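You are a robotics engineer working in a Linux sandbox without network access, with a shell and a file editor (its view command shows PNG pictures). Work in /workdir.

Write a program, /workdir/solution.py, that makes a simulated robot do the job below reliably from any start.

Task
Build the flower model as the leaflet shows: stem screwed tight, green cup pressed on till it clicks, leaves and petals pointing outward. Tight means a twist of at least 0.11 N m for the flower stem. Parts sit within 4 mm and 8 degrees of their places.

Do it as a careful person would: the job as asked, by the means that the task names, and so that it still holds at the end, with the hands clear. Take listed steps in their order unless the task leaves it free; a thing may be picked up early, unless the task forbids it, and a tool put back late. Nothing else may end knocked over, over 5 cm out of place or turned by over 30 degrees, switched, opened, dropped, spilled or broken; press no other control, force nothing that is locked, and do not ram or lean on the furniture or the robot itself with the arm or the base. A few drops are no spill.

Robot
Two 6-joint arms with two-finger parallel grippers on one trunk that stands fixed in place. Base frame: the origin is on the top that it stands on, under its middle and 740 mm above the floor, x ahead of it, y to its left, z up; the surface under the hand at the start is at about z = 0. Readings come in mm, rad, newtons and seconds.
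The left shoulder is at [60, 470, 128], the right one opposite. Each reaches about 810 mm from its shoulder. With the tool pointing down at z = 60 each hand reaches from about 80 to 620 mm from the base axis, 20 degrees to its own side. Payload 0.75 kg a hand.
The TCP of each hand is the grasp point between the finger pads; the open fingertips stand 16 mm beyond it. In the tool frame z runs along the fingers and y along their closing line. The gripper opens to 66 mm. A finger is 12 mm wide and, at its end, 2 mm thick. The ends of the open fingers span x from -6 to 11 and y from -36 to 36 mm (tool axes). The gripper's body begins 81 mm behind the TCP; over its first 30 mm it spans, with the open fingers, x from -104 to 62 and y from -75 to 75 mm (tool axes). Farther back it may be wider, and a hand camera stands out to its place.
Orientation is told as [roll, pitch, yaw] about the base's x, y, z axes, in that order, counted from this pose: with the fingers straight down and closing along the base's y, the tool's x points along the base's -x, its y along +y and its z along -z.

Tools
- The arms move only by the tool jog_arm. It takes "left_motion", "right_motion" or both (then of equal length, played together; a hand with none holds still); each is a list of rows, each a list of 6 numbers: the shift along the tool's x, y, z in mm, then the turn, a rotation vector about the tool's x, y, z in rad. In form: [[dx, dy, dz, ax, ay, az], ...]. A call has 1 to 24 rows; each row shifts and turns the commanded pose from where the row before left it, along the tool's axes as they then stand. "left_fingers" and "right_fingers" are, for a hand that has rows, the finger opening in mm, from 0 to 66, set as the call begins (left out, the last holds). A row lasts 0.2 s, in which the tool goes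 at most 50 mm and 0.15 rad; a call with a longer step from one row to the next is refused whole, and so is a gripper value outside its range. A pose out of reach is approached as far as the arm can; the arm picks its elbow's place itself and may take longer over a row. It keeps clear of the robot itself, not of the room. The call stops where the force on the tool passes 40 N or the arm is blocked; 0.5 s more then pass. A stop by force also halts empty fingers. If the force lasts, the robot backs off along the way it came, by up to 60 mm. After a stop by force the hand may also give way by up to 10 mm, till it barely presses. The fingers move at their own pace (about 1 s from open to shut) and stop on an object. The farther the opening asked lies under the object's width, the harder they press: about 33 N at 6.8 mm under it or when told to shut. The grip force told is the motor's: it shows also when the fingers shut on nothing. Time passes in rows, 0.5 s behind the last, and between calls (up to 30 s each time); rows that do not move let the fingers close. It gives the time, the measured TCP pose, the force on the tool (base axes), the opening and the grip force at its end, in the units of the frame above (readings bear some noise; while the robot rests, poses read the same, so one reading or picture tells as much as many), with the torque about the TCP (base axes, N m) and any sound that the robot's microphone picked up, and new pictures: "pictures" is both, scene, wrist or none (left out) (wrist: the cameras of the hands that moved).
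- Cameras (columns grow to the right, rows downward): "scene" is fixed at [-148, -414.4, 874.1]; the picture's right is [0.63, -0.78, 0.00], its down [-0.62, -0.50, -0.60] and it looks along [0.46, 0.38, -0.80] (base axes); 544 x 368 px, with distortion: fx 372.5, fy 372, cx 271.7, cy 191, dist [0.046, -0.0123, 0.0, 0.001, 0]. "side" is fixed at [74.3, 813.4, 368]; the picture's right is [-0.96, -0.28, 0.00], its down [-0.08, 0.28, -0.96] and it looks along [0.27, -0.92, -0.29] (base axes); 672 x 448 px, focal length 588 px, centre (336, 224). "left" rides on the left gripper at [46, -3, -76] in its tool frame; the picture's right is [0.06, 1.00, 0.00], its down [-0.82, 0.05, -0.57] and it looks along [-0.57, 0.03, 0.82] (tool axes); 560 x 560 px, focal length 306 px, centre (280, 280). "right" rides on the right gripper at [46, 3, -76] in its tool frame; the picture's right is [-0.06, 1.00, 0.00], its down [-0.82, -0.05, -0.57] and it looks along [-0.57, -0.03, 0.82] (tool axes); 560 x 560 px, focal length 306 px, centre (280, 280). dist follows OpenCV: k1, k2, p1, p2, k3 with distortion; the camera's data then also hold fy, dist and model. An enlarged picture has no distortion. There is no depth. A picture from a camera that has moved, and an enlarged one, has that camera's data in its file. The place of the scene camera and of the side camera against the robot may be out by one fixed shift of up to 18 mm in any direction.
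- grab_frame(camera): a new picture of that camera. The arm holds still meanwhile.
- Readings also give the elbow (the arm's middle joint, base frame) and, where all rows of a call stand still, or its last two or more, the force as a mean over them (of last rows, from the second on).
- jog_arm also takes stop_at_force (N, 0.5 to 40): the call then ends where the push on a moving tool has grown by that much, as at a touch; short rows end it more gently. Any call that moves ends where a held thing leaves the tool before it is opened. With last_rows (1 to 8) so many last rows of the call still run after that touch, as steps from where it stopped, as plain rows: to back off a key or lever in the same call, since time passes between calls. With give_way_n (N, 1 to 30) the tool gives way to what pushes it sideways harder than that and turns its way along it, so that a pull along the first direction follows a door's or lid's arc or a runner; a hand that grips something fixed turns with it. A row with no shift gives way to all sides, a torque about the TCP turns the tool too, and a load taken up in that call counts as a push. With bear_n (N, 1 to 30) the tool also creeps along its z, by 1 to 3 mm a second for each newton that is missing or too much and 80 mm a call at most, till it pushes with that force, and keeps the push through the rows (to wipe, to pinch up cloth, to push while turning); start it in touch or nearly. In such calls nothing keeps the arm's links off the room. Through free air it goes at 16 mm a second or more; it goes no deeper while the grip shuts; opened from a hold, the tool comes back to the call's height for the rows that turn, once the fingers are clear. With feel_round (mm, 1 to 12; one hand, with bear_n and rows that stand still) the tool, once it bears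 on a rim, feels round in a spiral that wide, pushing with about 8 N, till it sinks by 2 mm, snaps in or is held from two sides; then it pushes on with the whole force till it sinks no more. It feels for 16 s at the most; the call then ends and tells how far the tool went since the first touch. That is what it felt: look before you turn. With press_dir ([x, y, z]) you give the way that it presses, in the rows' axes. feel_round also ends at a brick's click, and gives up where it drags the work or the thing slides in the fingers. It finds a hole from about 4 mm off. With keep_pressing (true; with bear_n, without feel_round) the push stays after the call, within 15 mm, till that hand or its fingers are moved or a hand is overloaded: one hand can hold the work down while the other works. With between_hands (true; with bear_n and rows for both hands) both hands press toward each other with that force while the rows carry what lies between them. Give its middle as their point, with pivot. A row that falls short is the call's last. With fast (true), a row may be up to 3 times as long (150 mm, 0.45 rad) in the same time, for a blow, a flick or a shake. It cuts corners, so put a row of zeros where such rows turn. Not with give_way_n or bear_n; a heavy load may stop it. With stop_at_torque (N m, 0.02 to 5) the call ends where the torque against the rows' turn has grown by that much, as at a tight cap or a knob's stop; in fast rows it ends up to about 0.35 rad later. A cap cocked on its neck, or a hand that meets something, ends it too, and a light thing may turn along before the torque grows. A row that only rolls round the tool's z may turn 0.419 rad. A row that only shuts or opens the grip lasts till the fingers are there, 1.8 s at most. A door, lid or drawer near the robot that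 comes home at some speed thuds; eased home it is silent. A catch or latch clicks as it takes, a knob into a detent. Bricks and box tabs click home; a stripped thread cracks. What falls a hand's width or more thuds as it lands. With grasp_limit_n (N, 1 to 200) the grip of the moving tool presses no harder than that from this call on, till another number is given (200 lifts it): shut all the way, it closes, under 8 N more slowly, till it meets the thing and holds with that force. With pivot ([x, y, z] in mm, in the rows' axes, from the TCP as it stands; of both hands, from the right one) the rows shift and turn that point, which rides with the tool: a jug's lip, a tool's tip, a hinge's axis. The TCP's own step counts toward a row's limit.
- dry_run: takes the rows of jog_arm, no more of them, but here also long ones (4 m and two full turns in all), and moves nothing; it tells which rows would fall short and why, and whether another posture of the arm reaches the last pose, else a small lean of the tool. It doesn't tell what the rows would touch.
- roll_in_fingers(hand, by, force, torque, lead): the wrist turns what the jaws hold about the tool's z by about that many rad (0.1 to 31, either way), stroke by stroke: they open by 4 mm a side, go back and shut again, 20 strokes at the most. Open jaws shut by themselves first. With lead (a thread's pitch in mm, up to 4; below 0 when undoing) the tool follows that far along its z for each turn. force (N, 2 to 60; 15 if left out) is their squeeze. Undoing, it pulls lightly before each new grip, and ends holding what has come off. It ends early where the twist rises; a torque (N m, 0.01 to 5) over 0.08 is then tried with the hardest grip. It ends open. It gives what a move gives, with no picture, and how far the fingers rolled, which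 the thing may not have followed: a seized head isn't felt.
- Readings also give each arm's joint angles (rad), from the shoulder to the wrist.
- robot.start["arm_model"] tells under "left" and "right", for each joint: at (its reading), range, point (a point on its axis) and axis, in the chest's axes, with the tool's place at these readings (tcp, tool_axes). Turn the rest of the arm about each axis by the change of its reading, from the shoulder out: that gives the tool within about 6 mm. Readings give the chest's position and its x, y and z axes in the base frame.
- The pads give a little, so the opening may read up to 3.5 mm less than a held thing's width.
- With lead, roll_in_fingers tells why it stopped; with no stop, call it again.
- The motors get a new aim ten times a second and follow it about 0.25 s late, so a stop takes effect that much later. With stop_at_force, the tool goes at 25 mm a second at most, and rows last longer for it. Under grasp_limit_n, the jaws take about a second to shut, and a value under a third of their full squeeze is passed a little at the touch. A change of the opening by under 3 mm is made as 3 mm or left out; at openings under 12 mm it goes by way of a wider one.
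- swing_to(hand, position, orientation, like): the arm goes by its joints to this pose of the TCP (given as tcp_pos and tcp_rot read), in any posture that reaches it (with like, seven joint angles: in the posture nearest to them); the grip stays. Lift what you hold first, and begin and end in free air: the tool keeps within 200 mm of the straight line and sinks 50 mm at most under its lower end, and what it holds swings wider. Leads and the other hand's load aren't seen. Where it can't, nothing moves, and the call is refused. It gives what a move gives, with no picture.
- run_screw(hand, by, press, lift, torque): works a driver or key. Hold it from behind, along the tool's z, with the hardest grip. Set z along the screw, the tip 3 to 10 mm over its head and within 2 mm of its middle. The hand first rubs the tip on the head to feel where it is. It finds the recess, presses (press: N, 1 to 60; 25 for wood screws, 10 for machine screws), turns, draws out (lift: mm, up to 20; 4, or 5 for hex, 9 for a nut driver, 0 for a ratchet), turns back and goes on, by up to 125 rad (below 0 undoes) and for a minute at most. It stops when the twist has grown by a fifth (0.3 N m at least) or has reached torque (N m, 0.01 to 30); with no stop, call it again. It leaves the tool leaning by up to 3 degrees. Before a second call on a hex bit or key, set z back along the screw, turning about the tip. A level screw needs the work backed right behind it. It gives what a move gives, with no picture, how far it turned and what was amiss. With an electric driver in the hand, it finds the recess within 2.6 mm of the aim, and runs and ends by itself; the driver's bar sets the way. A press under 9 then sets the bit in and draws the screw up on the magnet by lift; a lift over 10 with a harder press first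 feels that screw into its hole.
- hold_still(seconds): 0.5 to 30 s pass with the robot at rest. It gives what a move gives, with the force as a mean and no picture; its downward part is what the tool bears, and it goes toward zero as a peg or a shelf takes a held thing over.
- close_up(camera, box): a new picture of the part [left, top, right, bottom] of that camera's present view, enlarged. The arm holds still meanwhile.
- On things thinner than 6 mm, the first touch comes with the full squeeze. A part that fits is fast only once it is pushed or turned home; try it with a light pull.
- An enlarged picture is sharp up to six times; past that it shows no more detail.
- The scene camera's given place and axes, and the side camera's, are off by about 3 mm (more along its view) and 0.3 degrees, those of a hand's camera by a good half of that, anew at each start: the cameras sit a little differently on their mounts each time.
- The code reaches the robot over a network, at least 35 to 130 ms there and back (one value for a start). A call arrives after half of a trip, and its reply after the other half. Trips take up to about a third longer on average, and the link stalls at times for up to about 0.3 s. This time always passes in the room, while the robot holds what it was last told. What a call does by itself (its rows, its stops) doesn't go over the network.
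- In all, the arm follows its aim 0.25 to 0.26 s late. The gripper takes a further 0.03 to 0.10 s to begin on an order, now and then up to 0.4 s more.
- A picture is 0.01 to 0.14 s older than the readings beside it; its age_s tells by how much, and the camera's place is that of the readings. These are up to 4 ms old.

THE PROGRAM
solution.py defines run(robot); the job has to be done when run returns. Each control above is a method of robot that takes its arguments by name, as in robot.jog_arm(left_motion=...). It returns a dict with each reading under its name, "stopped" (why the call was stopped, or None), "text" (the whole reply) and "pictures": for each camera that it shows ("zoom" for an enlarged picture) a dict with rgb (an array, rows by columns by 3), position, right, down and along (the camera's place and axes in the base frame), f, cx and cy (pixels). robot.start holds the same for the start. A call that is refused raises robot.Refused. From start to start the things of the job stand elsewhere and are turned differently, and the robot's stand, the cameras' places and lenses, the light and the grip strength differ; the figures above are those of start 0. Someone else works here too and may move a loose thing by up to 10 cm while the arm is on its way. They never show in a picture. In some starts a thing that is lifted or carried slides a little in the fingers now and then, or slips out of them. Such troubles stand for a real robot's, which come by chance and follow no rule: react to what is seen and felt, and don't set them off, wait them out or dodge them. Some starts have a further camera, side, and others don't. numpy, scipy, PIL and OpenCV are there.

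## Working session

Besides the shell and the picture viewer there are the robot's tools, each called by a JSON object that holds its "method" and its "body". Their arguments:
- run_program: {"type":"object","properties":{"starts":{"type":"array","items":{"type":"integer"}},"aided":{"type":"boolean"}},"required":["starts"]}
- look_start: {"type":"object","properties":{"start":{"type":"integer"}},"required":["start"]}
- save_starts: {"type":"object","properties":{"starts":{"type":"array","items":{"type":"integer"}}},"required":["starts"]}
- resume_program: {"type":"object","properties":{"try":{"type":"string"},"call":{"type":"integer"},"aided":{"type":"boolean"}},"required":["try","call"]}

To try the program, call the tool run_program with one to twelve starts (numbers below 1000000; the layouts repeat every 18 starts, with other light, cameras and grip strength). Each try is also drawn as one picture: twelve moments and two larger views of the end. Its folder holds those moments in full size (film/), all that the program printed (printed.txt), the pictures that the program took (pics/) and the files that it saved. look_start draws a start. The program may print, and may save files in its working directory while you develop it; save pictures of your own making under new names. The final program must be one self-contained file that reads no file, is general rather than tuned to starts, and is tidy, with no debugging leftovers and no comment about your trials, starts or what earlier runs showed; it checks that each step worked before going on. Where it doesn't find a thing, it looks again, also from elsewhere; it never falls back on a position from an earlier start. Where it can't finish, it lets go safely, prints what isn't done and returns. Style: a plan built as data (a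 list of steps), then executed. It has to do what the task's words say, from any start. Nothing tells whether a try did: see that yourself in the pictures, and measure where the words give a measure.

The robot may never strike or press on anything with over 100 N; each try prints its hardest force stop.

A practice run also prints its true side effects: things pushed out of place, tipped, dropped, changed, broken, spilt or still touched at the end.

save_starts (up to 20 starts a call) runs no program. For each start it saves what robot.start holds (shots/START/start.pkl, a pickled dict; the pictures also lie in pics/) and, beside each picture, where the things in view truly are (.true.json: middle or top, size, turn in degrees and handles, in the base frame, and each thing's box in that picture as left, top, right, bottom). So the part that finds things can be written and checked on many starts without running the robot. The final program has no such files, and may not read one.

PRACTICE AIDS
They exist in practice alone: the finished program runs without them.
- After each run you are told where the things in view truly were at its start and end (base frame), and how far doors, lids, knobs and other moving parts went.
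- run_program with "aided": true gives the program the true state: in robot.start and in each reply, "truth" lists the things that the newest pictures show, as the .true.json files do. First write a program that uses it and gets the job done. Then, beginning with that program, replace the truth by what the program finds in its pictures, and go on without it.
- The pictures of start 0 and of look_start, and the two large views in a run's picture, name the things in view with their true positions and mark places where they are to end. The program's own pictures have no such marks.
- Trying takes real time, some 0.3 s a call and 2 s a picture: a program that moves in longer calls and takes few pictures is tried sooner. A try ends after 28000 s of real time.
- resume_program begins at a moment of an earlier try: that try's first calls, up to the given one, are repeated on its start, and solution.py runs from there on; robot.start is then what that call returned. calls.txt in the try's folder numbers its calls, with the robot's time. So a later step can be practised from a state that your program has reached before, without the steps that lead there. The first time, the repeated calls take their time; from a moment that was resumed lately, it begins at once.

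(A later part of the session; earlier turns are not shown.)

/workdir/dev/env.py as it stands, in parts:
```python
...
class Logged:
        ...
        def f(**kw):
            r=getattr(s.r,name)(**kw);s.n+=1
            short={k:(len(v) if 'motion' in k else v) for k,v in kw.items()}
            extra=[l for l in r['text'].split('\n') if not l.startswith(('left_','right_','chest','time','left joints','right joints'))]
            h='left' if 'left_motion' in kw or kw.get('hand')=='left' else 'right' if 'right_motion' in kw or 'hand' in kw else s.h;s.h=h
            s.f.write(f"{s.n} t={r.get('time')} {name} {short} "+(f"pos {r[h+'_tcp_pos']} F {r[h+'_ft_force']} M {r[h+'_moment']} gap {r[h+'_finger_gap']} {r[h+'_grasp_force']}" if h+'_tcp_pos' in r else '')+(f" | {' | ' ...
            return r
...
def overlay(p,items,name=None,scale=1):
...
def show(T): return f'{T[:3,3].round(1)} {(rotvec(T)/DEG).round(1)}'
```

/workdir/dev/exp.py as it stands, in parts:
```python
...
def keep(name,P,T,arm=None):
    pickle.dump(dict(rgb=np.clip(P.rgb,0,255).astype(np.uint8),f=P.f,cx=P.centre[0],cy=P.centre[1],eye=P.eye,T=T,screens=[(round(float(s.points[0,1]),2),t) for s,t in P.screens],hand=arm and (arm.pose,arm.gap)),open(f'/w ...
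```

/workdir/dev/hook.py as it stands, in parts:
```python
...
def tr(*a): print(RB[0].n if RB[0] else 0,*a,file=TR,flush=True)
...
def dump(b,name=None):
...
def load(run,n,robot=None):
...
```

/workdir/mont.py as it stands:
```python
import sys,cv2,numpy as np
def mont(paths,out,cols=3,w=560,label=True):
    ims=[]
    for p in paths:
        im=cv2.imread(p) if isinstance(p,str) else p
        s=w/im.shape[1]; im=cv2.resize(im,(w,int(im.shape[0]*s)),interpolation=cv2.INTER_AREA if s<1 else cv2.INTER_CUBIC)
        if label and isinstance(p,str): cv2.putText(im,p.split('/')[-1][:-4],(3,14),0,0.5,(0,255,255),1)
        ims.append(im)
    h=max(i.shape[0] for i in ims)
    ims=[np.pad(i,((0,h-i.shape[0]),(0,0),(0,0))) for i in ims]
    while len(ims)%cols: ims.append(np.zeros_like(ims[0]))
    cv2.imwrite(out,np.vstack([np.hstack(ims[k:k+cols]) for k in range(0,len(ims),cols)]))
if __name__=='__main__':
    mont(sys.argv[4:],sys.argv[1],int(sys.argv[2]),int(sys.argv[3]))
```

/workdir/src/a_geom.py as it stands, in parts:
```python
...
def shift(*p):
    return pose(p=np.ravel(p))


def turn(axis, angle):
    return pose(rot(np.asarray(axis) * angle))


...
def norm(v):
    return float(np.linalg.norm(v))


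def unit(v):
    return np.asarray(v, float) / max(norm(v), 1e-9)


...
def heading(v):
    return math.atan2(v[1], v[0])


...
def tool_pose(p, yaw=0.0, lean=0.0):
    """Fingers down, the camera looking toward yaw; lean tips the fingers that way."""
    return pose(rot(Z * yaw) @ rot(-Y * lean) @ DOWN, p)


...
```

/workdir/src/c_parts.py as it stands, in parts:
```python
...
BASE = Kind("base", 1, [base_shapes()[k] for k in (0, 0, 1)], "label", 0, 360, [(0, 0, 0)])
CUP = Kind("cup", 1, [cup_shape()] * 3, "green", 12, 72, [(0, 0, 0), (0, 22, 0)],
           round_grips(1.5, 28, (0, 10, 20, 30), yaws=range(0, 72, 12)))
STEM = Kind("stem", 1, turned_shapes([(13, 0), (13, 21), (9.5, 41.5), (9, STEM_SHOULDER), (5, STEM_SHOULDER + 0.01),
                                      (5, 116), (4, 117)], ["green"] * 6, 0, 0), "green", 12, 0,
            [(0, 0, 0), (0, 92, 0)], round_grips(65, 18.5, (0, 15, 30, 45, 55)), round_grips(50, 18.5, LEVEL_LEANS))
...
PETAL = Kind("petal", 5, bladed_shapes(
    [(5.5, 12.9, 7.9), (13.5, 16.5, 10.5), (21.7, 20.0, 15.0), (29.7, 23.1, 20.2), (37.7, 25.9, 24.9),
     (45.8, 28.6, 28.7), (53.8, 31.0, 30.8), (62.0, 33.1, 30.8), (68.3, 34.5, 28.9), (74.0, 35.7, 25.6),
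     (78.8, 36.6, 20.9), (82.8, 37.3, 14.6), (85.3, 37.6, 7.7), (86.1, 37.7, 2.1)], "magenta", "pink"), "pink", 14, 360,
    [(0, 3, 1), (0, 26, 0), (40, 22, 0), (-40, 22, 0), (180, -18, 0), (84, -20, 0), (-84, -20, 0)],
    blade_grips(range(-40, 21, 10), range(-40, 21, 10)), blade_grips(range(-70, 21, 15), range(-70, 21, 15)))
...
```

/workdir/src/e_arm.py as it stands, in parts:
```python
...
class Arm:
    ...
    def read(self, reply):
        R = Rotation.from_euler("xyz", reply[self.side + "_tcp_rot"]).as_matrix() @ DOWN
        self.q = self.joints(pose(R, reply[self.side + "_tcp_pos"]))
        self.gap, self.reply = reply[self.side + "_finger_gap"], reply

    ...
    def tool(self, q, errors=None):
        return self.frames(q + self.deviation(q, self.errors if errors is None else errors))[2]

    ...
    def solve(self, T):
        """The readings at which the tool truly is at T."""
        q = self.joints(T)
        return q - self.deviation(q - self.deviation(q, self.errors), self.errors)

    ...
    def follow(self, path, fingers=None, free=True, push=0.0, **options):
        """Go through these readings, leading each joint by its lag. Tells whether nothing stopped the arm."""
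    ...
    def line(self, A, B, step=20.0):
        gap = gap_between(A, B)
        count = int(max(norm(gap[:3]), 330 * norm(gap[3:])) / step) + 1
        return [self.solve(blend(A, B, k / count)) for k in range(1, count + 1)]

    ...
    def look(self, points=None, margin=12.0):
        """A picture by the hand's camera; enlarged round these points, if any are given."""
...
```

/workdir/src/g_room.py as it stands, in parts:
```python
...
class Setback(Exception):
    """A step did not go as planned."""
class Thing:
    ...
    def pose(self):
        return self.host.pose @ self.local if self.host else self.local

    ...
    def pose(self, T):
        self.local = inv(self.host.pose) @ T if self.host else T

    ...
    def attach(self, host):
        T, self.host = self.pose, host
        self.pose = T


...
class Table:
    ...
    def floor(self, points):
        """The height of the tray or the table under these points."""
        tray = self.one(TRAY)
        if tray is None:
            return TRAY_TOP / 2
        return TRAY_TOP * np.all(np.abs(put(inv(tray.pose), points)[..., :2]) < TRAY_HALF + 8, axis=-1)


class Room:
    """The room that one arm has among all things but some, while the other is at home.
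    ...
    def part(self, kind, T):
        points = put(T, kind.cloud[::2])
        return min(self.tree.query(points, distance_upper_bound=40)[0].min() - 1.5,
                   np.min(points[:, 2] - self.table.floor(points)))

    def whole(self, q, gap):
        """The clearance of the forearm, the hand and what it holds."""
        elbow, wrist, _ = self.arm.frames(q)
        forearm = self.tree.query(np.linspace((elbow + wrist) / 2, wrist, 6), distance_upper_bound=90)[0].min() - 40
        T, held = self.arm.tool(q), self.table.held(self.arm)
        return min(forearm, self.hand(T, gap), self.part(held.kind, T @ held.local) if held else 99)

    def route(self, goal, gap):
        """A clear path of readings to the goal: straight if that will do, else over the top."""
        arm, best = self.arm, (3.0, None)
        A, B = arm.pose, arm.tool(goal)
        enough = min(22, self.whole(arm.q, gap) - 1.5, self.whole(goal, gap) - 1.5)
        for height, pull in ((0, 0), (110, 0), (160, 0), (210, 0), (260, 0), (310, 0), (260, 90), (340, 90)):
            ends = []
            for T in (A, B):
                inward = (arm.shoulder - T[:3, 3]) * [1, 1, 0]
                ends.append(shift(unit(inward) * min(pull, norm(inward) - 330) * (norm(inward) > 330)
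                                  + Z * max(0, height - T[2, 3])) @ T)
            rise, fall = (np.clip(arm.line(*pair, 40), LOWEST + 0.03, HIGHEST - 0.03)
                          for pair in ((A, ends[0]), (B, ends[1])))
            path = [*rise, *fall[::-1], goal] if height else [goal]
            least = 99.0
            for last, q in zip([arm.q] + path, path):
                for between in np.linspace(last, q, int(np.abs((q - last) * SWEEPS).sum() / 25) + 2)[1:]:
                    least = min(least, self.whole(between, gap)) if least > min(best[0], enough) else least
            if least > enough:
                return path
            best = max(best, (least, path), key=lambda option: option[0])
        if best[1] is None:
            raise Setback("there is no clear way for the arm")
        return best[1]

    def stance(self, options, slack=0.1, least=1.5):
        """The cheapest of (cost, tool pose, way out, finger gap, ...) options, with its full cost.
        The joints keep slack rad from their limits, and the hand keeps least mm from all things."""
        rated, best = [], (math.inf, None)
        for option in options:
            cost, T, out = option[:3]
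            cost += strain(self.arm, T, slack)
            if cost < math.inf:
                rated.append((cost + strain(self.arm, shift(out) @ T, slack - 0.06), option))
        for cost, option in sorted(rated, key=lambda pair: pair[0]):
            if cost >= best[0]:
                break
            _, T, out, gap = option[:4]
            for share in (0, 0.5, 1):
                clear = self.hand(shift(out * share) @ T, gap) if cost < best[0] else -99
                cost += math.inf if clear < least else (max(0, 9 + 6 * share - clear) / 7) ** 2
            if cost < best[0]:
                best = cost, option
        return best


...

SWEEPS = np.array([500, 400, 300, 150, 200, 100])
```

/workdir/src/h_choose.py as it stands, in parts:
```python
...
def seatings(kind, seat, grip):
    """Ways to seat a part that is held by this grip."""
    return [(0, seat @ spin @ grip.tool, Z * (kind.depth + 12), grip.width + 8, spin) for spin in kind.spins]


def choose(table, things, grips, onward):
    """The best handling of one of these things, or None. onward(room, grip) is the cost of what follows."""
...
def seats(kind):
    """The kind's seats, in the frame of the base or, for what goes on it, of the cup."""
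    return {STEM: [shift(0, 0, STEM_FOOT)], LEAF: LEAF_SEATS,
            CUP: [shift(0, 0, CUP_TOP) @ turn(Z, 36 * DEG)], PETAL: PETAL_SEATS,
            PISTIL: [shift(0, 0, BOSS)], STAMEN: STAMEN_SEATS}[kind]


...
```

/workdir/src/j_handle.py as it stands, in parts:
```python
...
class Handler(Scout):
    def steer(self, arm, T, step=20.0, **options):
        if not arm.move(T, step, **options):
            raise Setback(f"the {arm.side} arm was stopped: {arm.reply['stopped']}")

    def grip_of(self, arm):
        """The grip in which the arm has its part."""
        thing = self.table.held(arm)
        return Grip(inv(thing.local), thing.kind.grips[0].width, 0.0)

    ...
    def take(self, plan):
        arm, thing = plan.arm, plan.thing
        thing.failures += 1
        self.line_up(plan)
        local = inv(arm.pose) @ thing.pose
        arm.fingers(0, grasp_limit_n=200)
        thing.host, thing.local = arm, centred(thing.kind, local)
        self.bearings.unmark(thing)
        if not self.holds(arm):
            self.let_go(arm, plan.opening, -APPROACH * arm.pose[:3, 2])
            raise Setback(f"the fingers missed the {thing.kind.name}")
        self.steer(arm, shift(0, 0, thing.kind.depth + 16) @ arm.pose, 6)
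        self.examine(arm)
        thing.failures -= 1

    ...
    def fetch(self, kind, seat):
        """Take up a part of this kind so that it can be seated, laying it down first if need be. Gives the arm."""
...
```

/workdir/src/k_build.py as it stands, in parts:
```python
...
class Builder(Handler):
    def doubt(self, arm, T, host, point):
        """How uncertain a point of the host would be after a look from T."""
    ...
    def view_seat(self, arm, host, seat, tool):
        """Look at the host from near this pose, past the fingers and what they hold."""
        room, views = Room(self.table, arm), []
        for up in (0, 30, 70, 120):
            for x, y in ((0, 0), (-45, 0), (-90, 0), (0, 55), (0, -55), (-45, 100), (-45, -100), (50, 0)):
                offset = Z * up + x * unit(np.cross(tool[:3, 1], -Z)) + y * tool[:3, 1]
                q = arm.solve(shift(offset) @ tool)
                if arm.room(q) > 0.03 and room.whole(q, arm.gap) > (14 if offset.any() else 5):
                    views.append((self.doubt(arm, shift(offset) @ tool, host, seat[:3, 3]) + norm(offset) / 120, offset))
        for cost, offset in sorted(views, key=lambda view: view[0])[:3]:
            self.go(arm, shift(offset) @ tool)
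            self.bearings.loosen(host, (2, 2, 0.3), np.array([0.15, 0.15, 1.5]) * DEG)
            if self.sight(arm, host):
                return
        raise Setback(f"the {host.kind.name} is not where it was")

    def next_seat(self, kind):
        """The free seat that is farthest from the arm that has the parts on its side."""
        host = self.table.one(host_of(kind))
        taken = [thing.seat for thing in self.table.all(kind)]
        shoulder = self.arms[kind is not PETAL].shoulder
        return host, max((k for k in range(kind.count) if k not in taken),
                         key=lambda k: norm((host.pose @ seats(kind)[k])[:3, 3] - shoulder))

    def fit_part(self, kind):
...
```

{"method": "resume_program", "body": {"try": "028_start0", "call": 244}}

```text
start 0: the program crashed; ended at 407 s after 65 calls; force stops 0; side effects: flower cup is still touched; picture: runs/031_start0/film.png
truly, at the start (base frame, mm): flower model base middle [338.0, -11.0, 26.0], turned 87.0 degrees; model petal middle [213.0, 347.0, 5.0], turned 25.0 degrees; model petal middle [345.0, 284.0, 35.0], turned -90.0 degrees; model petal middle [430.0, 284.0, 35.0], turned -90.0 degrees; model petal middle [300.0, 164.0, 35.0], turned -90.0 degrees; model petal middle [390.0, 164.0, 35.0], turned -90.0 degrees; model leaf middle [460.0, -340.0, 41.0], turned -90.0 degrees; model leaf middle [341.0, -431.0, 3.0], turned -166.0 degrees; model stamen middle [253.0, -195.0, 44.0], turned -90.0 degrees; model stamen middle [253.0, -237.0, 44.0], turned -90.0 degrees; model stamen middle [253.0, -279.0, 44.0], turned -90.0 degrees; model stamen middle [253.0, -321.0, 44.0], turned -90.0 degrees; model stamen middle [253.0, -363.0, 44.0], turned -90.0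 degrees; model pistil middle [278.0, -137.0, 47.0], turned 37.0 degrees; flower stem middle [305.0, -230.0, 67.0], turned -90.0 degrees; sepal cup middle [400.0, -195.0, 34.0], turned -90.0 degrees
truly, at the end (base frame, mm): flower model base middle [338.0, -11.0, 26.0], turned 86.0 degrees; model petal middle [213.0, 347.0, 5.0], turned 25.0 degrees; model petal middle [345.0, 284.0, 35.0], turned -90.0 degrees; model petal middle [430.0, 284.0, 35.0], turned -90.0 degrees; model petal middle [300.0, 164.0, 35.0], turned -90.0 degrees; model petal middle [390.0, 164.0, 35.0], turned -90.0 degrees; model leaf middle [372.0, 67.0, 50.0], turned 66.0 degrees; model leaf middle [361.0, -94.0, 50.0], turned -74.0 degrees; model stamen middle [253.0, -195.0, 44.0], turned -90.0 degrees; model stamen middle [253.0, -237.0, 44.0], turned -90.0 degrees; model stamen middle [253.0, -279.0, 44.0], turned -90.0 degrees; model stamen middle [253.0, -321.0, 44.0], turned -90.0 degrees; model stamen middle [253.0, -363.0, 44.0], turned -90.0 degrees; model pistil middle [278.0, -137.0, 47.0], turned 37.0 degrees; flower stem middle [338.0, -11.0, 91.0], turned -149.0 degrees; sepal cup middle [401.0, -195.0, 60.0], turned -90.0 degrees
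Traceback (most recent call last):
  File "solution.py", line 5, in run
    b.fit_part(k);dump(b,k.name)
    ~~~~~~~~~~^^^
  File "/workdir/src/k_build.py", line 55, in fit_part
    self.view_seat(arm, host, seat, shift(0, 0, kind.depth + 12) @ option[1])
    ~~~~~~~~~~~~~~^^^^^^^^^^^^^^^^^^^^^^^^^^^^^^^^^^^^^^^^^^^^^^^^^^^^^^^^^^^
  File "/workdir/src/k_build.py", line 32, in view_seat
    self.go(arm, shift(offset) @ tool)
    ~~~~~~~^^^^^^^^^^^^^^^^^^^^^^^^^^^
  File "/workdir/src/i_survey.py", line 42, in go
    path = Room(self.table, each).route(np.clip(q, LOWEST, HIGHEST), max(each.gap, gap or 0))
  File "/workdir/src/g_room.py", line 155, in route
    raise Setback("there is no clear way for the arm")
<run_path>.Setback: there is no clear way for the arm
```

```bash
cd /workdir; R=$(ls -d runs/* | tail -1); cat $R/trace.txt | cut -c1-150 | awk '!/    k / || (/ k (0.75|0.9|1) /)' | tail -90; grep -v '| *$' $R/calls.log | grep '|' | cut -c1-20,150-400
```

```text
248  fit spot leaf 1.00 221 [ 388.9 -420.    11. ] tilt 34.2 d [-5.1 -1.3  3. ] [-0.  -0.7  0.1]
251  fit spot leaf 1.00 210 [ 388.7 -419.8   11. ] tilt 34.7 d [ 0.1 -0.3  0. ] [ 0.1  0.4 -0. ]
256     k 0.75 gap 12.4 0.93 209 [ 1.   0.1  0.4  0.1 -0.5 -0.2]
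256     k 0.9 gap 12.4 0.76 193 [-2.4 -0.1  4.8 -0.5 19.   0.7]
256     k 1 gap 12.4 0.49 201 [-1.7 -1.  -0.8  1.2  8.1 -1.9]
256  fit examine fingers 0.93 209 [ 388.5 -420.    39.9] tilt 34.3 d [1.  0.1 0.4] [ 0.1 -0.6 -0.2]
263  fit spot leaf 1.00 204 [ 75.4 132.8   9.2] tilt 33.6 d [ 1.7 -0.2 -4.5] [-0.2 -1.2 -0.2]
266  fit spot leaf 0.98 195 [ 76.7 132.   10.6] tilt 34.8 d [0.5 0.3 1.9] [-0.1  1.2  0.1]
269  fit spot leaf 0.98 206 [ 76.7 131.9  11. ] tilt 35.0 d [-0.2 -0.1  0.4] [ 0.1  0.2 -0.3]
276     k 0.75 gap 12.4 1.0 179 [-0.3  0.   0.7  0.2 -0.1  0. ]
276     k 0.9 gap 12.4 0.93 170 [-4.4 -0.  -1.8 -0.3  4.9  0.6]
276     k 1 gap 12.4 0.82 166 [-6.8 -0.  -3.1 -0.4  8.7  1.2]
276  fit examine fingers 1.00 179 [ 76.5 131.   39.8] tilt 34.7 d [-0.3  0.   0.6] [ 0.2 -0.1  0. ]
278  fit spot base 0.95 60 [339.3 -12.2  32.2] tilt 0.9 d [ 1.4 -1.1 -0.1] [-0.9 -0.2 -0.6]
280     k 0.75 gap 12.4 0.99 180 [-0.  -0.1  0.1  0.1  0.1  0.1]
280     k 0.9 gap 12.4 0.93 168 [-4.1 -0.1 -1.9 -0.5  5.6  0.7]
280     k 1 gap 12.4 0.62 159 [-5.   0.3 -2.   0.8  8.6  0.5]
280  fit examine fingers 0.99 180 [348.3 -49.6  57.5] tilt 0.1 d [-0.  -0.1  0.1] [0.1 0.1 0.1]
284 over [ 1.   0.7 20.1]
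285 touch [-0.  -1.6  9. ]
286 push 6 [ 0.  -2.   3.3] True [8.9, 11.6, -0.2] 12.4
287 push 6 [ 0.1 -2.2 -0.8] True [3.7, 4.2, 11.5] 12.4
288 push 10 [ 0.  -2.1 -0.8] True [3.9, 3.6, 15.5] 12.4
289 push 14 [ 0.1 -2.  -0.7] True [-2.9, -3.2, 14.3] 12.4
290 push 18 [ 0.1 -2.  -0.8] True [-2.0, -1.7, 18.1] 12.4
291 push 22 [ 0.2 -2.1 -0.8] True [-1.4, -0.7, 21.3] 12.4
292 push 26 [ 0.3 -2.  -0.8] True [5.5, 9.2, 16.3] 12.4
293 push 30 [ 0.4 -2.1 -0.9] True [-2.7, 0.4, 23.7] 12.4
294 relaxed [-0.4 -1.6 -0.8]
297  fit spot leaf 1.00 240 [349.5 -50.5  32.1] tilt 4.5 d [0.  1.1 0.5] [ 2.2  3.9 -0.2]
297 SEATED leaf [-0.4 -0.5 -0.2] [2.3 3.9 0. ]
297 STATE leaf
300  fit spot cup 0.98 271 [ 406.9 -195.5   44.3] tilt 0.1 d [0.2 1.2 1.6] [ 0.1 -0.  -0.1]
303  fit spot cup 0.96 258 [ 407.1 -195.4   44.1] tilt 0.2 d [ 0.2  0.  -0.2] [ 0.1 -0.1 -0.1]
309     k 0.75 gap 25.4 0.27 227 [-0.6 -1.   0.9 -0.2  0.   0.8]
309     k 0.9 gap 25.4 0.43 230 [-0.3 -0.2  0.6 -1.   0.1  0.6]
309     k 1 gap 25.4 0.96 224 [ 0.1 -0.  -0.4 -0.4 -0.2  0.4]
309  fit examine fingers 0.96 224 [ 408.2 -195.3   70.5] tilt 0.4 d [ 0.1 -0.  -0.4] [-0.4 -0.2  0.4]
```

```bash
cd /tmp/w; cat > t1.py <<'EOF'
exec(open('/workdir/dev/hook.py').read())
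b=load('031_start0',297);arm=b.arms[1];cup=b.table.one(CUP);cup.pose=shift(407.1,-195.4,44.1)@turn(Z,heading(cup.pose[:3,0]))
host,n=b.next_seat(CUP);seat=host.pose@seats(CUP)[0]
plan=choose(b.table,[cup],CUP.grips,lambda room,grip: room.stance(seatings(CUP,seat,grip))[0])
arm=plan.arm;arm.q=arm.solve(plan.tool);cup.attach(arm);arm.gap=25.4;arm.q=arm.solve(shift(0,0,27)@plan.tool)
room=Room(b.table,arm);_,o=room.stance(seatings(CUP,seat,b.grip_of(arm)));T=shift(0,0,24)@o[1]
print(arm.side,show(arm.pose),show(T),arm.q,arm.solve(T),room.whole(arm.q,25.4),room.whole(arm.solve(T),25.4))
for h in (10,30,60,100,150,200): U=shift(0,0,h)@arm.pose;print(h,room.whole(arm.solve(U),25.4),room.part(CUP,U@cup.local))
print(len(room.route(arm.solve(T),25.4)))
EOF
python3 t1.py
```

```text
right [ 407.7 -195.1   89.9] [-35.  166.6   3.1] [339.4 -11.6 204.9] [-80.2 151.    6.9] [ 0.68  0.46  1.51 -0.03  1.02  0.36] [1.01 0.74 0.67 0.02 1.57 0.11] 6.478448718524464 -1.477217687982056
10 -0.09062588840648056 -0.09076665212373314
30 4.65898760301889 4.65887344242495
60 34.36566422867924 34.365607995245014
100 126.600020150013 126.60000003579043
150 176.60002020497308 176.60000003579043
200 226.60002015569893 226.60000003579043
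1
```

```bash
cd /workdir; python3 - <<'EOF'
p='src/g_room.py';s=open(p).read()
a=s.index("    def route(self, goal, gap):");b=s.index("    def stance(")
s=s[:a]+'''    def way_out(self, q, gap):
        """Small steps from these readings into the open, upward where that will do, and the clearance there."""
        arm, path, clear = self.arm, [q], self.whole(q, gap)
        while clear < OPEN and len(path) < 14:
            T, best = arm.tool(path[-1]), (clear, None, None)
            for way in WAYS_OUT:
                q = arm.solve(shift(8 * way) @ T)
                if arm.room(q) > min(0.02, arm.room(path[-1])):
                    there = self.whole(q, gap)
                    best = max(best, (there + 1.5 * way[2], q, there), key=lambda option: option[0])
                if best[0] > clear + 6.5:
                    break
            if best[1] is None:
                break
            _, q, clear = best
            path.append(q)
        return path, clear

    def route(self, goal, gap):
        """A clear path of readings to the goal: straight if that will do, else over the top."""
        arm = self.arm
        if self.along([arm.q, goal], gap, 0) > max(min(OPEN, self.whole(arm.q, gap), self.whole(goal, gap)) - 1.5, 2):
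            return [goal]
        (leave, first), (enter, last) = self.way_out(arm.q, gap), self.way_out(goal, gap)
        A, B, best = arm.tool(leave[-1]), arm.tool(enter[-1]), (3.0, None)
        for height, pull in ((0, 0), (110, 0), (160, 0), (210, 0), (260, 0), (310, 0), (260, 90), (340, 90)):
            ends = []
            for T in (A, B):
                inward = (arm.shoulder - T[:3, 3]) * [1, 1, 0]
                ends.append(shift(unit(inward) * min(pull, norm(inward) - 330) * (norm(inward) > 330)
                                  + Z * max(0, height - T[2, 3])) @ T)
            rise, fall = (np.clip(arm.line(*pair, 40), LOWEST + 0.03, HIGHEST - 0.03)
                          for pair in ((A, ends[0]), (B, ends[1])))
            across = [*rise, *fall[::-1]] if height else []
            least = self.along([leave[-1], *across, enter[-1]], gap, best[0])
            best = max(best, (least, leave[1:] + across + enter[::-1]), key=lambda option: option[0])
            if best[0] > max(min(OPEN, first, last) - 3, 3):
                break
        if best[1] is None:
            raise Setback("there is no clear way for the arm")
        return best[1]

    def along(self, path, gap, floor):
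        """The least clearance along a path; the search ends once it is under floor."""
        least = math.inf
        for last, q in zip(path, path[1:]):
            for between in np.linspace(last, q, int(np.abs((q - last) * SWEEPS).sum() / 20) + 2)[1:]:
                least = min(least, self.whole(between, gap))
                if least < floor:
                    return least
        return least

'''+s[b:]
s=s.replace('''SWEEPS = np.array([500, 400, 300, 150, 200, 100])''','''OPEN = 24.0
SWEEPS = np.array([500, 400, 300, 150, 200, 100])
WAYS_OUT = [Z] + [unit(rot(Z * k * math.pi / 4) @ X + up * Z) for up in (1, 0) for k in range(8)]''')
open(p,'w').write(s)
p='src/c_parts.py';s=open(p).read()
s=s.replace('"green", 12, 72,','"green", 24, 72,')
open(p,'w').write(s)
p='src/j_handle.py';s=open(p).read()
s=s.replace('''        self.steer(arm, shift(0, 0, thing.kind.depth + 16) @ arm.pose, 6)
''','''        in_holder = thing.upright and thing.kind not in (STEM, CUP)
        self.steer(arm, shift(0, 0, 5 + in_holder * thing.kind.depth) @ arm.pose, 5)
''')
open(p,'w').write(s)
EOF
cat >> dev/hook.py <<'EOF'
def guarded(b,f):
    try: f()
    except Exception:
        dump(b,'crash');raise
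EOF
cat > solution.py <<'EOF'
exec(open('/workdir/dev/hook.py').read())
def run(robot):
    b=load('031_start0',297,robot)
    for k in (CUP,PETAL,PETAL):
        guarded(b,lambda:b.fit_part(k));dump(b,k.name)
EOF
cat > dev/last.sh <<'EOF'
#!/bin/bash
# last.sh [lines] [run]
R=${2:-$(ls -d /workdir/runs/* | tail -1)}; echo $R
cut -c1-150 $R/trace.txt | awk '!/    k / || (/ k (0.75|0.9|1) /)' | tail -${1:-60}; grep -v '| *$' $R/calls.log | grep '|' | sed 's/ {.*gap [0-9. ]*|//' | cut -c1-250 | tail -12
EOF
chmod +x dev/last.sh; cd /tmp/w; sed -i 's/shift(0,0,27)@plan.tool/shift(0,0,5)@plan.tool/; s/shift(0,0,24)@o/shift(0,0,36)@o/; s/print(len(room.route(arm.solve(T),25.4)))/t0=time.time();P=room.route(arm.solve(T),25.4);print(time.time()-t0,[(tuple(arm.tool(q)[:3,3].round().astype(int).tolist()),round(room.whole(q,25))) for q in P])/' t1.py; python3 t1.py | tail -1
```

```text
0.1989421844482422 [((405, -197, 77), 12), ((409, -201, 82), 16), ((415, -206, 82), 17), ((419, -210, 88), 20), ((425, -216, 88), 23), ((429, -220, 94), 28), ((429, -220, 127), 29), ((429, -220, 160), 96), ((338, -14, 234), 27), ((338, -14, 234), 27), ((338, -14, 226), 19), ((338, -14, 218), 11)]
```

{"method": "resume_program", "body": {"try": "031_start0", "call": 297}}

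```text
start 0: the program crashed; ended at 415 s after 17 calls; force stops 0; side effects: flower cup is still touched; picture: runs/032_start0/film.png
truly, at the start (base frame, mm): flower model base middle [338.0, -11.0, 26.0], turned 87.0 degrees; model petal middle [213.0, 347.0, 5.0], turned 25.0 degrees; model petal middle [345.0, 284.0, 35.0], turned -90.0 degrees; model petal middle [430.0, 284.0, 35.0], turned -90.0 degrees; model petal middle [300.0, 164.0, 35.0], turned -90.0 degrees; model petal middle [390.0, 164.0, 35.0], turned -90.0 degrees; model leaf middle [460.0, -340.0, 41.0], turned -90.0 degrees; model leaf middle [341.0, -431.0, 3.0], turned -166.0 degrees; model stamen middle [253.0, -195.0, 44.0], turned -90.0 degrees; model stamen middle [253.0, -237.0, 44.0], turned -90.0 degrees; model stamen middle [253.0, -279.0, 44.0], turned -90.0 degrees; model stamen middle [253.0, -321.0, 44.0], turned -90.0 degrees; model stamen middle [253.0, -363.0, 44.0], turned -90.0 degrees; model pistil middle [278.0, -137.0, 47.0], turned 37.0 degrees; flower stem middle [305.0, -230.0, 67.0], turned -90.0 degrees; sepal cup middle [400.0, -195.0, 34.0], turned -90.0 degrees
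truly, at the end (base frame, mm): flower model base middle [338.0, -11.0, 26.0], turned 86.0 degrees; model petal middle [213.0, 347.0, 5.0], turned 25.0 degrees; model petal middle [345.0, 284.0, 35.0], turned -90.0 degrees; model petal middle [430.0, 284.0, 35.0], turned -90.0 degrees; model petal middle [300.0, 164.0, 35.0], turned -90.0 degrees; model petal middle [390.0, 164.0, 35.0], turned -90.0 degrees; model leaf middle [372.0, 67.0, 50.0], turned 66.0 degrees; model leaf middle [361.0, -94.0, 50.0], turned -74.0 degrees; model stamen middle [253.0, -195.0, 44.0], turned -90.0 degrees; model stamen middle [253.0, -237.0, 44.0], turned -90.0 degrees; model stamen middle [253.0, -279.0, 44.0], turned -90.0 degrees; model stamen middle [253.0, -363.0, 44.0], turned -90.0 degrees; model pistil middle [278.0, -137.0, 47.0], turned 37.0 degrees; flower stem middle [338.0, -11.0, 91.0], turned -149.0 degrees; sepal cup middle [282.0, 5.0, 186.0], turned -58.0 degrees; flower lesson board middle [345.0, -30.0, 12.0], turned -90.0 degrees
Traceback (most recent call last):
  File "solution.py", line 5, in run
    guarded(b,lambda:b.fit_part(k));dump(b,k.name)
    ~~~~~~~^^^^^^^^^^^^^^^^^^^^^^^^
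  File "<string>", line 56, in guarded
  File "solution.py", line 5, in <lambda>
    guarded(b,lambda:b.fit_part(k));dump(b,k.name)
                     ~~~~~~~~~~^^^
  File "/workdir/src/k_build.py", line 55, in fit_part
    self.view_seat(arm, host, seat, shift(0, 0, kind.depth + 12) @ option[1])
    ~~~~~~~~~~~~~~^^^^^^^^^^^^^^^^^^^^^^^^^^^^^^^^^^^^^^^^^^^^^^^^^^^^^^^^^^^
  File "/workdir/src/k_build.py", line 36, in view_seat
    raise Setback(f"the {host.kind.name} is not where it was")
<run_path>.Setback: the base is not where it was
```

```bash
/workdir/dev/last.sh 90
```

```text
/workdir/runs/032_start0
300  fit spot cup 0.99 256 [ 407.6 -195.4   44.5] tilt 0.2 d [0.8 1.2 1.8] [ 0.2 -0.2 -0.2]
303  fit spot cup 0.98 265 [ 407.6 -195.3   44.2] tilt 0.3 d [ 0.1  0.1 -0.3] [0.1 0.  0.1]
308     k 0.75 gap 26.7 0.22 235 [-0.4  0.1 -0.6  0.4 -1.5  0.6]
308     k 0.9 gap 26.7 0.35 222 [-0.9 -0.5  0.3  0.   0.3  0. ]
308     k 1 gap 26.7 0.96 215 [-0.6 -0.4 -0.6  0.4  0.3  0.4]
308  fit examine fingers 0.96 215 [ 407.9 -196.3   47.3] tilt 0.6 d [-0.6 -0.4 -0.6] [0.4 0.3 0.4]
310  fit spot base 0.00 0 [339.2 -12.3  32.3] tilt 0.1 d [0. 0. 0.] [0. 0. 0.]
312  fit spot base 0.00 0 [339.2 -12.3  32.3] tilt 0.1 d [0. 0. 0.] [0. 0. 0.]
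314  fit spot base 0.00 0 [339.2 -12.3  32.3] tilt 0.1 d [0. 0. 0.] [0. 0. 0.]
314 STATE crash
```

```bash
cd /workdir; R=runs/032_start0; rm v/*; tail -7 $R/calls.log | cut -c1-150; python3 mont.py v/a.png 4 390 $R/o0308_fingers.jpg $R/o031?_base.jpg
```

```text
308 t=None close_up {'camera': 'right', 'box': [0, 0, 560, 560]} 
309 t=410.3 jog_arm {'right_motion': 16} pos [334.9, -13.5, 221.0] F [6.8, 10.8, 3.1] M [-0.14, 0.14, 0.04] gap 26.7 32.6 | 
310 t=None close_up {'camera': 'right', 'box': [140, 0, 389, 249]} 
311 t=411.4 jog_arm {'right_motion': 2} pos [358.9, 22.3, 215.9] F [-7.3, -12.2, -7.3] M [0.16, -0.01, 0.01] gap 26.7 32.9 | 
312 t=None close_up {'camera': 'right', 'box': [117, 0, 428, 311]} 
313 t=414.7 jog_arm {'right_motion': 12} pos [288.4, 3.6, 215.9] F [-4.5, -9.7, -4.7] M [-0.1, 0.16, 0.03] gap 26.7 32.5 | 
314 t=None close_up {'camera': 'right', 'box': [58, 0, 311, 253]} 
```

View /workdir/v/a.png

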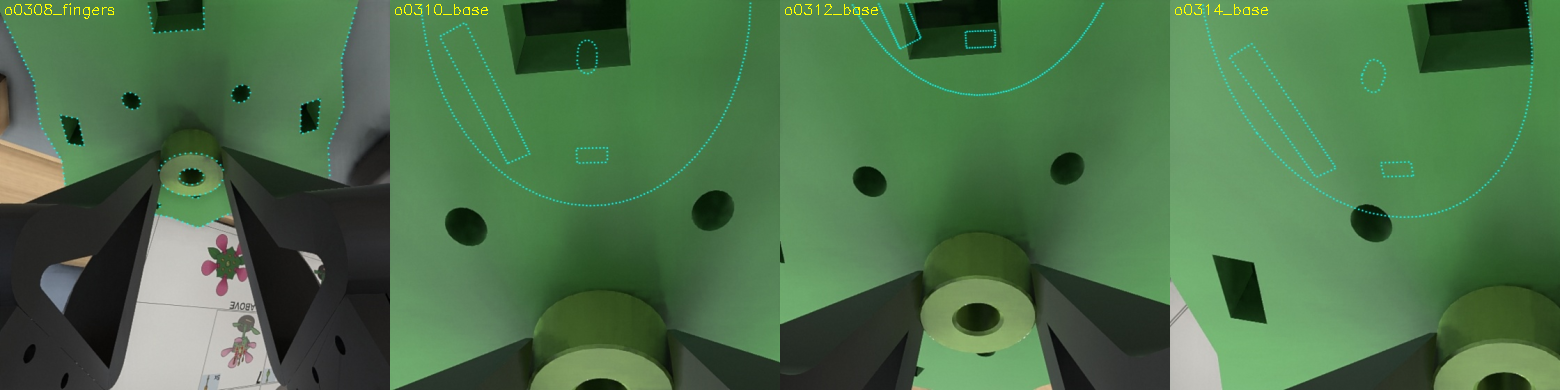

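```bash
cd /workdir; python3 - <<'EOF'
p='src/k_build.py';s=open(p).read()
a=s.index("        room, views = Room(self.table, arm), []");b=s.index("            self.go(arm, shift(offset) @ tool)")
s=s[:a]+'''        room, views = Room(self.table, arm), []
        ahead, aside = unit(np.cross(tool[:3, 1], -Z)), tool[:3, 1]
        offsets = [x * ahead + y * aside + z * Z for x in (0, -45, -90, -140, 50) for z in (0, 30, 70, 120)
                   for y in (0, 55, -55, 100, -100, 150, -150, 200, -200)]
        for offset in sorted(offsets, key=norm):
            q, cost = arm.solve(shift(offset) @ tool), norm(offset) / 120
            if len(views) >= 3 and cost > min(view[0] for view in views):
                break
            if arm.room(q) > 0.03 and room.whole(q, arm.gap) > (14 if offset.any() else 5):
                cost += self.doubt(arm, shift(offset) @ tool, host, seat[:3, 3])
                views += [(cost, offset)] if cost < math.inf else []
        for cost, offset in sorted(views, key=lambda view: view[0])[:3]:
            tr("view", round(cost, 2), offset.round())
'''+s[b:]
open(p,'w').write(s)
EOF
cat > solution.py <<'EOF'
exec(open('/workdir/dev/hook.py').read())
def run(robot):
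    b=load('031_start0',297,robot)
    for k in (CUP,PETAL,PETAL):
        guarded(b,lambda:b.fit_part(k));dump(b,k.name)
EOF
```

```text
(no output)
```

{"method": "resume_program", "body": {"try": "031_start0", "call": 297}}

```text
start 0: the program crashed; ended at 458 s after 52 calls; force stops 0; side effects: flower petal3 is still touched; picture: runs/033_start0/film.png
truly, at the start (base frame, mm): flower model base middle [338.0, -11.0, 26.0], turned 87.0 degrees; model petal middle [213.0, 347.0, 5.0], turned 25.0 degrees; model petal middle [345.0, 284.0, 35.0], turned -90.0 degrees; model petal middle [430.0, 284.0, 35.0], turned -90.0 degrees; model petal middle [300.0, 164.0, 35.0], turned -90.0 degrees; model petal middle [390.0, 164.0, 35.0], turned -90.0 degrees; model leaf middle [460.0, -340.0, 41.0], turned -90.0 degrees; model leaf middle [341.0, -431.0, 3.0], turned -166.0 degrees; model stamen middle [253.0, -195.0, 44.0], turned -90.0 degrees; model stamen middle [253.0, -237.0, 44.0], turned -90.0 degrees; model stamen middle [253.0, -279.0, 44.0], turned -90.0 degrees; model stamen middle [253.0, -321.0, 44.0], turned -90.0 degrees; model stamen middle [253.0, -363.0, 44.0], turned -90.0 degrees; model pistil middle [278.0, -137.0, 47.0], turned 37.0 degrees; flower stem middle [305.0, -230.0, 67.0], turned -90.0 degrees; sepal cup middle [400.0, -195.0, 34.0], turned -90.0 degrees
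truly, at the end (base frame, mm): flower model base middle [338.0, -12.0, 26.0], turned 86.0 degrees; model petal middle [213.0, 348.0, 5.0], turned 25.0 degrees; model petal middle [345.0, 284.0, 35.0], turned -90.0 degrees; model petal middle [357.0, -71.0, 239.0], turned -41.0 degrees; model petal middle [300.0, 164.0, 35.0], turned -90.0 degrees; model petal middle [390.0, 164.0, 35.0], turned -90.0 degrees; model leaf middle [372.0, 67.0, 50.0], turned 66.0 degrees; model leaf middle [362.0, -94.0, 50.0], turned -74.0 degrees; model stamen middle [253.0, -195.0, 44.0], turned -90.0 degrees; model stamen middle [253.0, -237.0, 44.0], turned -90.0 degrees; model stamen middle [253.0, -279.0, 44.0], turned -90.0 degrees; model stamen middle [253.0, -321.0, 44.0], turned -90.0 degrees; model stamen middle [253.0, -363.0, 44.0], turned -90.0 degrees; model pistil middle [278.0, -137.0, 47.0], turned 37.0 degrees; flower stem middle [338.0, -12.0, 91.0], turned -149.0 degrees; sepal cup middle [257.0, 21.0, 38.0], turned 22.0 degrees
Traceback (most recent call last):
  File "solution.py", line 5, in run
    guarded(b,lambda:b.fit_part(k));dump(b,k.name)
    ~~~~~~~^^^^^^^^^^^^^^^^^^^^^^^^
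  File "<string>", line 56, in guarded
  File "solution.py", line 5, in <lambda>
    guarded(b,lambda:b.fit_part(k));dump(b,k.name)
                     ~~~~~~~~~~^^^
  File "/workdir/src/k_build.py", line 60, in fit_part
    self.view_seat(arm, host, seat, shift(0, 0, kind.depth + 12) @ option[1])
    ~~~~~~~~~~~~~~^^^^^^^^^^^^^^^^^^^^^^^^^^^^^^^^^^^^^^^^^^^^^^^^^^^^^^^^^^^
  File "/workdir/src/k_build.py", line 41, in view_seat
    raise Setback(f"the {host.kind.name} is not where it was")
<run_path>.Setback: the cup is not where it was
```

```bash
/workdir/dev/last.sh 90
```

```text
/workdir/runs/033_start0
300  fit spot cup 0.98 260 [ 407.7 -195.4   44.3] tilt 0.2 d [0.9 1.2 1.6] [ 0.2 -0.2 -0.2]
303  fit spot cup 0.98 264 [ 407.4 -195.4   44.3] tilt 0.3 d [-0.3 -0.  -0. ] [0.1 0.1 0.1]
309     k 0.75 gap 26.7 0.26 246 [ 0.4  0.4  0.2  0.7 -2.1  0.4]
309     k 0.9 gap 26.7 0.44 236 [-0.1  0.2  0.9 -0.5 -1.1  0.2]
309     k 1 gap 26.7 0.95 231 [ 0.4  0.2 -0.1  0.9 -0.7  0.4]
309  fit examine fingers 0.95 231 [ 407.1 -196.2   47.5] tilt 0.9 d [ 0.4  0.2 -0.1] [ 0.9 -0.7  0.4]
309 view 5.96 [-158.   12.   -1.]
311  fit spot base 0.99 67 [337.9 -13.2  32.3] tilt 0.5 d [-1.2 -1.  -0. ] [0.3 0.4 0.3]
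313     k 0.75 gap 26.7 0.26 247 [ 0.3 -0.   0.2  1.  -1.  -0.2]
313     k 0.9 gap 26.7 0.4 237 [-0.4 -0.   0.9 -1.1 -0.3 -0.2]
313     k 1 gap 26.7 0.95 231 [ 0.  0. -0. -0. -0.  0.]
313  fit examine fingers 0.95 231 [342.6 -15.9 198.8] tilt 0.2 d [ 0.  0. -0.] [-0. -0.  0.]
317 over [-0.8  1.4 27.5]
318 touch [-2.7  0.7 22.9]
319 spiral [-2.8 -1.5 20. ]
320 push 6 [-4.7 -3.  18.8] True [7.2, 10.0, 6.7] 25.4
321 push 6 [-6.5 -4.2 18.2] True [7.7, 10.9, 6.4] 25.4
322 push 10 [-9.8 -6.7 16. ] True [6.9, 10.4, 9.0] 25.1
323 push 14 [-11.7  -8.7  16.3] True [8.2, 12.9, 12.6] 25.1
324 push 18 [-14.7 -11.6  16.4] True [8.3, 13.1, 14.9] 25.1
325 push 22 [-18.9 -16.3  16.5] True [5.3, 8.2, 14.9] 25.1
326 push 26 [-24.6 -22.6  16.3] True [8.0, 10.6, 21.9] 25.1
327 push 30 [-45.  -34.7 -12.5] True [1.1, 0.8, 2.7] 25.1
328 relaxed [-28.1 -26.2   7.9]
331  fit spot cup 0.05 258 [331.  -48.8 171.1] tilt 1.3 d [ 1.8 -0.1  1.3] [ 0.3  0.4 -0.8]
331  fit spot cup 0.08 269 [331.1 -45.2 170.6] tilt 0.3 d [-0.1  0.8  0.7] [ 0.1 -0.8  0.7]
331 SEATED cup [-27.4 -25.9   7.9] [-0.5  1.   0.2]
331 STATE cup
335  fit spot petal 0.97 265 [428.3 324.3  24.6] tilt 2.5 d [-1.3 -1.4  0.2] [-0.1 -0.1  0.3]
338  fit spot petal 0.95 259 [428.9 323.7  23.7] tilt 2.4 d [ 0.7  0.7 -0.9] [ 0.1 -0.1  0.3]
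343     k 0.75 gap 12.2 0.78 103 [ 5.8  0.6 -3.4  1.  -3.5  1.4]
343     k 0.9 gap 12.2 0.75 100 [ 5.8 -0.4 -3.4  0.3 -3.6  0.5]
343     k 1 gap 12.2 0.74 94 [ 5.8 -1.  -3.4  0.  -3.7  0.1]
343  fit examine fingers 0.78 104 [430.1 317.2  38. ] tilt 1.6 d [ 5.8  0.6 -3.4] [ 1.  -3.6  1.4]
343 view 0.39 [0. 0. 0.]
345  fit spot cup 0.04 288 [328.3 -47.9 170.2] tilt 0.8 d [0.  2.1 0.3] [-0.1 -0.3  1.6]
345  fit spot cup 0.04 266 [333.7 -52.1 168.6] tilt 1.3 d [-4.  -0.3 -1.4] [0.  0.3 2.8]
345  fit spot cup 0.04 277 [329.1 -45.2 168. ] tilt 1.3 d [-4.4  0.5 -2. ] [0.1 0.3 1.9]
345  fit spot cup 0.08 255 [324.1 -41.  168.1] tilt 1.6 d [-0.1  2.7 -1.8] [0.5 0.6 3.7]
345 view 0.85 [ 0.  0. 30.]
347  fit spot cup 0.04 252 [328.8 -47.5 168.1] tilt 0.9 d [ 0.7  2.2 -1.7] [ 0.3 -0.   0.6]
347  fit spot cup 0.05 218 [332.2 -47.8 172.6] tilt 0.7 d [-3.   4.1  2.7] [-0.3 -0.7  2.7]
347  fit spot cup 0.06 247 [333.3 -42.5 171.5] tilt 0.8 d [0.5 0.5 1.6] [-0.3 -0.6 -1.9]
347 view 1.11 [-38.  33.  30.]
349  fit spot cup 0.01 259 [329.  -49.9 169.7] tilt 1.0 d [-0.4  0.  -0.2] [ 0.1  0.  -0.6]
349  fit spot cup 0.04 265 [337.2 -48.9 170.9] tilt 1.9 d [0.6 0.5 1. ] [-0.1  0.9 -3.8]
349 STATE crash
```

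```bash
cd /workdir; cat > solution.py <<'EOF'
exec(open('/workdir/dev/hook.py').read())
def run(robot):
    b=load('031_start0',297,robot);L,R=b.arms;cup=b.table.one(CUP)
    b.fetch(CUP,b.table.one(BASE).pose@seats(CUP)[0])
    T=tool_pose([230,-80,330],70*DEG,85*DEG);b.go(R,T)
    foot=put(cup.pose,[0,0,-36.5]);print(foot,cup.pose[:3,2])
    for k,(dx,dz) in enumerate(((0,0),(45,0),(0,50))):
        eye=foot-cup.pose[:3,2]*170+[dx,0,dz];d=unit(foot-eye)
        U=tool_pose([0,0,0],heading(d),(90-math.asin(-d[2])/DEG+20)*DEG);U[:3,3]=eye-(U@L.mount)[:3,3]
        print(L.solve(U));L.follow([L.solve(U)]);p=L.look(foot,45);keep(f'cupfoot{k}',p,cup.pose);cv2.imwrite(f'u{k}.png',overlay(p,[(CUP.shape,cup.pose)]))
EOF
```

```text
(no output)
```

{"method": "resume_program", "body": {"try": "031_start0", "call": 297}}

```text
start 0: the program crashed; ended at 407 s after 12 calls; force stops 0; side effects: flower cup is still touched; picture: runs/034_start0/film.png
truly, at the start (base frame, mm): flower model base middle [338.0, -11.0, 26.0], turned 87.0 degrees; model petal middle [213.0, 347.0, 5.0], turned 25.0 degrees; model petal middle [345.0, 284.0, 35.0], turned -90.0 degrees; model petal middle [430.0, 284.0, 35.0], turned -90.0 degrees; model petal middle [300.0, 164.0, 35.0], turned -90.0 degrees; model petal middle [390.0, 164.0, 35.0], turned -90.0 degrees; model leaf middle [460.0, -340.0, 41.0], turned -90.0 degrees; model leaf middle [341.0, -431.0, 3.0], turned -166.0 degrees; model stamen middle [253.0, -195.0, 44.0], turned -90.0 degrees; model stamen middle [253.0, -237.0, 44.0], turned -90.0 degrees; model stamen middle [253.0, -279.0, 44.0], turned -90.0 degrees; model stamen middle [253.0, -321.0, 44.0], turned -90.0 degrees; model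 stamen middle [253.0, -363.0, 44.0], turned -90.0 degrees; model pistil middle [278.0, -137.0, 47.0], turned 37.0 degrees; flower stem middle [305.0, -230.0, 67.0], turned -90.0 degrees; sepal cup middle [400.0, -195.0, 34.0], turned -90.0 degrees
truly, at the end (base frame, mm): flower model base middle [338.0, -11.0, 26.0], turned 86.0 degrees; model petal middle [213.0, 347.0, 5.0], turned 25.0 degrees; model petal middle [345.0, 284.0, 35.0], turned -90.0 degrees; model petal middle [430.0, 284.0, 35.0], turned -90.0 degrees; model petal middle [300.0, 164.0, 35.0], turned -90.0 degrees; model petal middle [390.0, 164.0, 35.0], turned -90.0 degrees; model leaf middle [372.0, 67.0, 50.0], turned 66.0 degrees; model leaf middle [361.0, -94.0, 50.0], turned -74.0 degrees; model stamen middle [253.0, -195.0, 44.0], turned -90.0 degrees; model stamen middle [253.0, -237.0, 44.0], turned -90.0 degrees; model stamen middle [253.0, -279.0, 44.0], turned -90.0 degrees; model stamen middle [253.0, -321.0, 44.0], turned -90.0 degrees; model stamen middle [253.0, -363.0, 44.0], turned -90.0 degrees; model pistil middle [278.0, -137.0, 47.0], turned 37.0 degrees; flower stem middle [338.0, -11.0, 91.0], turned -149.0 degrees; sepal cup middle [399.0, -195.0, 38.0], turned -90.0 degrees
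Traceback (most recent call last):
  File "solution.py", line 5, in run
    T=tool_pose([230,-80,330],70*DEG,85*DEG);b.go(R,T)
                                             ~~~~^^^^^
  File "/workdir/src/i_survey.py", line 42, in go
    path = Room(self.table, each).route(np.clip(q, LOWEST, HIGHEST), max(each.gap, gap or 0))
  File "/workdir/src/g_room.py", line 172, in route
    raise Setback("there is no clear way for the arm")
<run_path>.Setback: there is no clear way for the arm
```

```bash
cd /workdir; R=$(ls -d runs/* | tail -1); rm -f v/*; python3 mont.py v/a.png 3 520 $R/u?.png
```

```text
[ WARN:0@0.006] global loadsave.cpp:275 findDecoder imread_('runs/034_start0/u?.png'): can't open/read file: check file path/integrity
Traceback (most recent call last):
  File "/workdir/mont.py", line 14, in <module>
    mont(sys.argv[4:],sys.argv[1],int(sys.argv[2]),int(sys.argv[3]))
    ~~~~^^^^^^^^^^^^^^^^^^^^^^^^^^^^^^^^^^^^^^^^^^^^^^^^^^^^^^^^^^^^
  File "/workdir/mont.py", line 6, in mont
    s=w/im.shape[1]; im=cv2.resize(im,(w,int(im.shape[0]*s)),interpolation=cv2.INTER_AREA if s<1 else cv2.INTER_CUBIC)
        ^^^^^^^^
AttributeError: 'NoneType' object has no attribute 'shape'
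```

View /workdir/v/a.png

```text
The path /workdir/v/a.png does not exist. Please provide a valid path.
```

```bash
cd /tmp/w; cat >> t1.py <<'EOF'
T=tool_pose([230,-80,330],70*DEG,85*DEG);q=arm.solve(T);print(q,arm.room(q),room.whole(q,25))
for T in (tool_pose([260,-60,330],60*DEG,85*DEG),tool_pose([300,-60,330],60*DEG,80*DEG)):
  q=arm.solve(T);print(q,arm.room(q),room.whole(q,25),len(room.route(q,25)))
EOF
python3 t1.py | tail -4
```

```text
0.16692018508911133 [((405, -197, 77), 12), ((409, -201, 82), 16), ((415, -206, 82), 17), ((419, -210, 88), 20), ((425, -216, 88), 23), ((429, -220, 94), 28), ((429, -220, 127), 29), ((429, -220, 160), 96), ((338, -14, 234), 27), ((338, -14, 234), 27), ((338, -14, 226), 19), ((338, -14, 218), 11)]
[ 1.09 -0.2   2.04  2.59  0.24 -2.53] -0.01013142623944649 252.25297262435225
[ 1.16 -0.09  1.95 -2.56  0.26  2.66] 0.0076388004707791946 252.25296491904083 1
[ 1.02 -0.04  1.84  2.99  0.08 -2.91] -0.3879830526274404 252.024417634212 10
```

```bash
cd /tmp/w; head -5 t1.py > t2.py; cat >> t2.py <<'EOF'
room=Room(b.table,arm);L=b.arms[0]
T=tool_pose([350,-150,300],100*DEG,70*DEG);q=arm.solve(T);print(q,arm.room(q),room.whole(q,25),len(room.route(q,25)));arm.q=q
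foot=put(cup.pose,[0,0,-36.5]);print(foot,cup.pose[:3,2])
for k,(dx,dz) in enumerate(((0,0),(45,0),(0,50))):
    eye=foot-cup.pose[:3,2]*200+[dx,0,dz];d=unit(foot-eye)
    U=tool_pose([0,0,0],heading(d),(90-math.asin(-d[2])/DEG+10)*DEG);U[:3,3]=eye-(U@L.mount)[:3,3]
    print(U[:3,3],L.solve(U),Room(b.table,L).whole(L.solve(U),66))
EOF
python3 t2.py
```

```text
[ 0.38  0.19  1.58  1.29  1.31 -1.64] 0.8362937273076692 223.16260306629957 10
[ 342.29 -106.29  265.6 ] [ 0.13 -0.75  0.64]
[321.79  33.23 223.7 ] [-0.92  0.87  1.71 -2.8   1.92  2.89] -22.1376612482467
[363.25  32.28 223.74] [-0.78  0.98  1.47 -2.55  1.91  2.58] -23.483505265807537
[325.08  14.55 268.8 ] [-0.91  0.65  1.77 -2.73  1.55  2.84] 39.64428541265114
```

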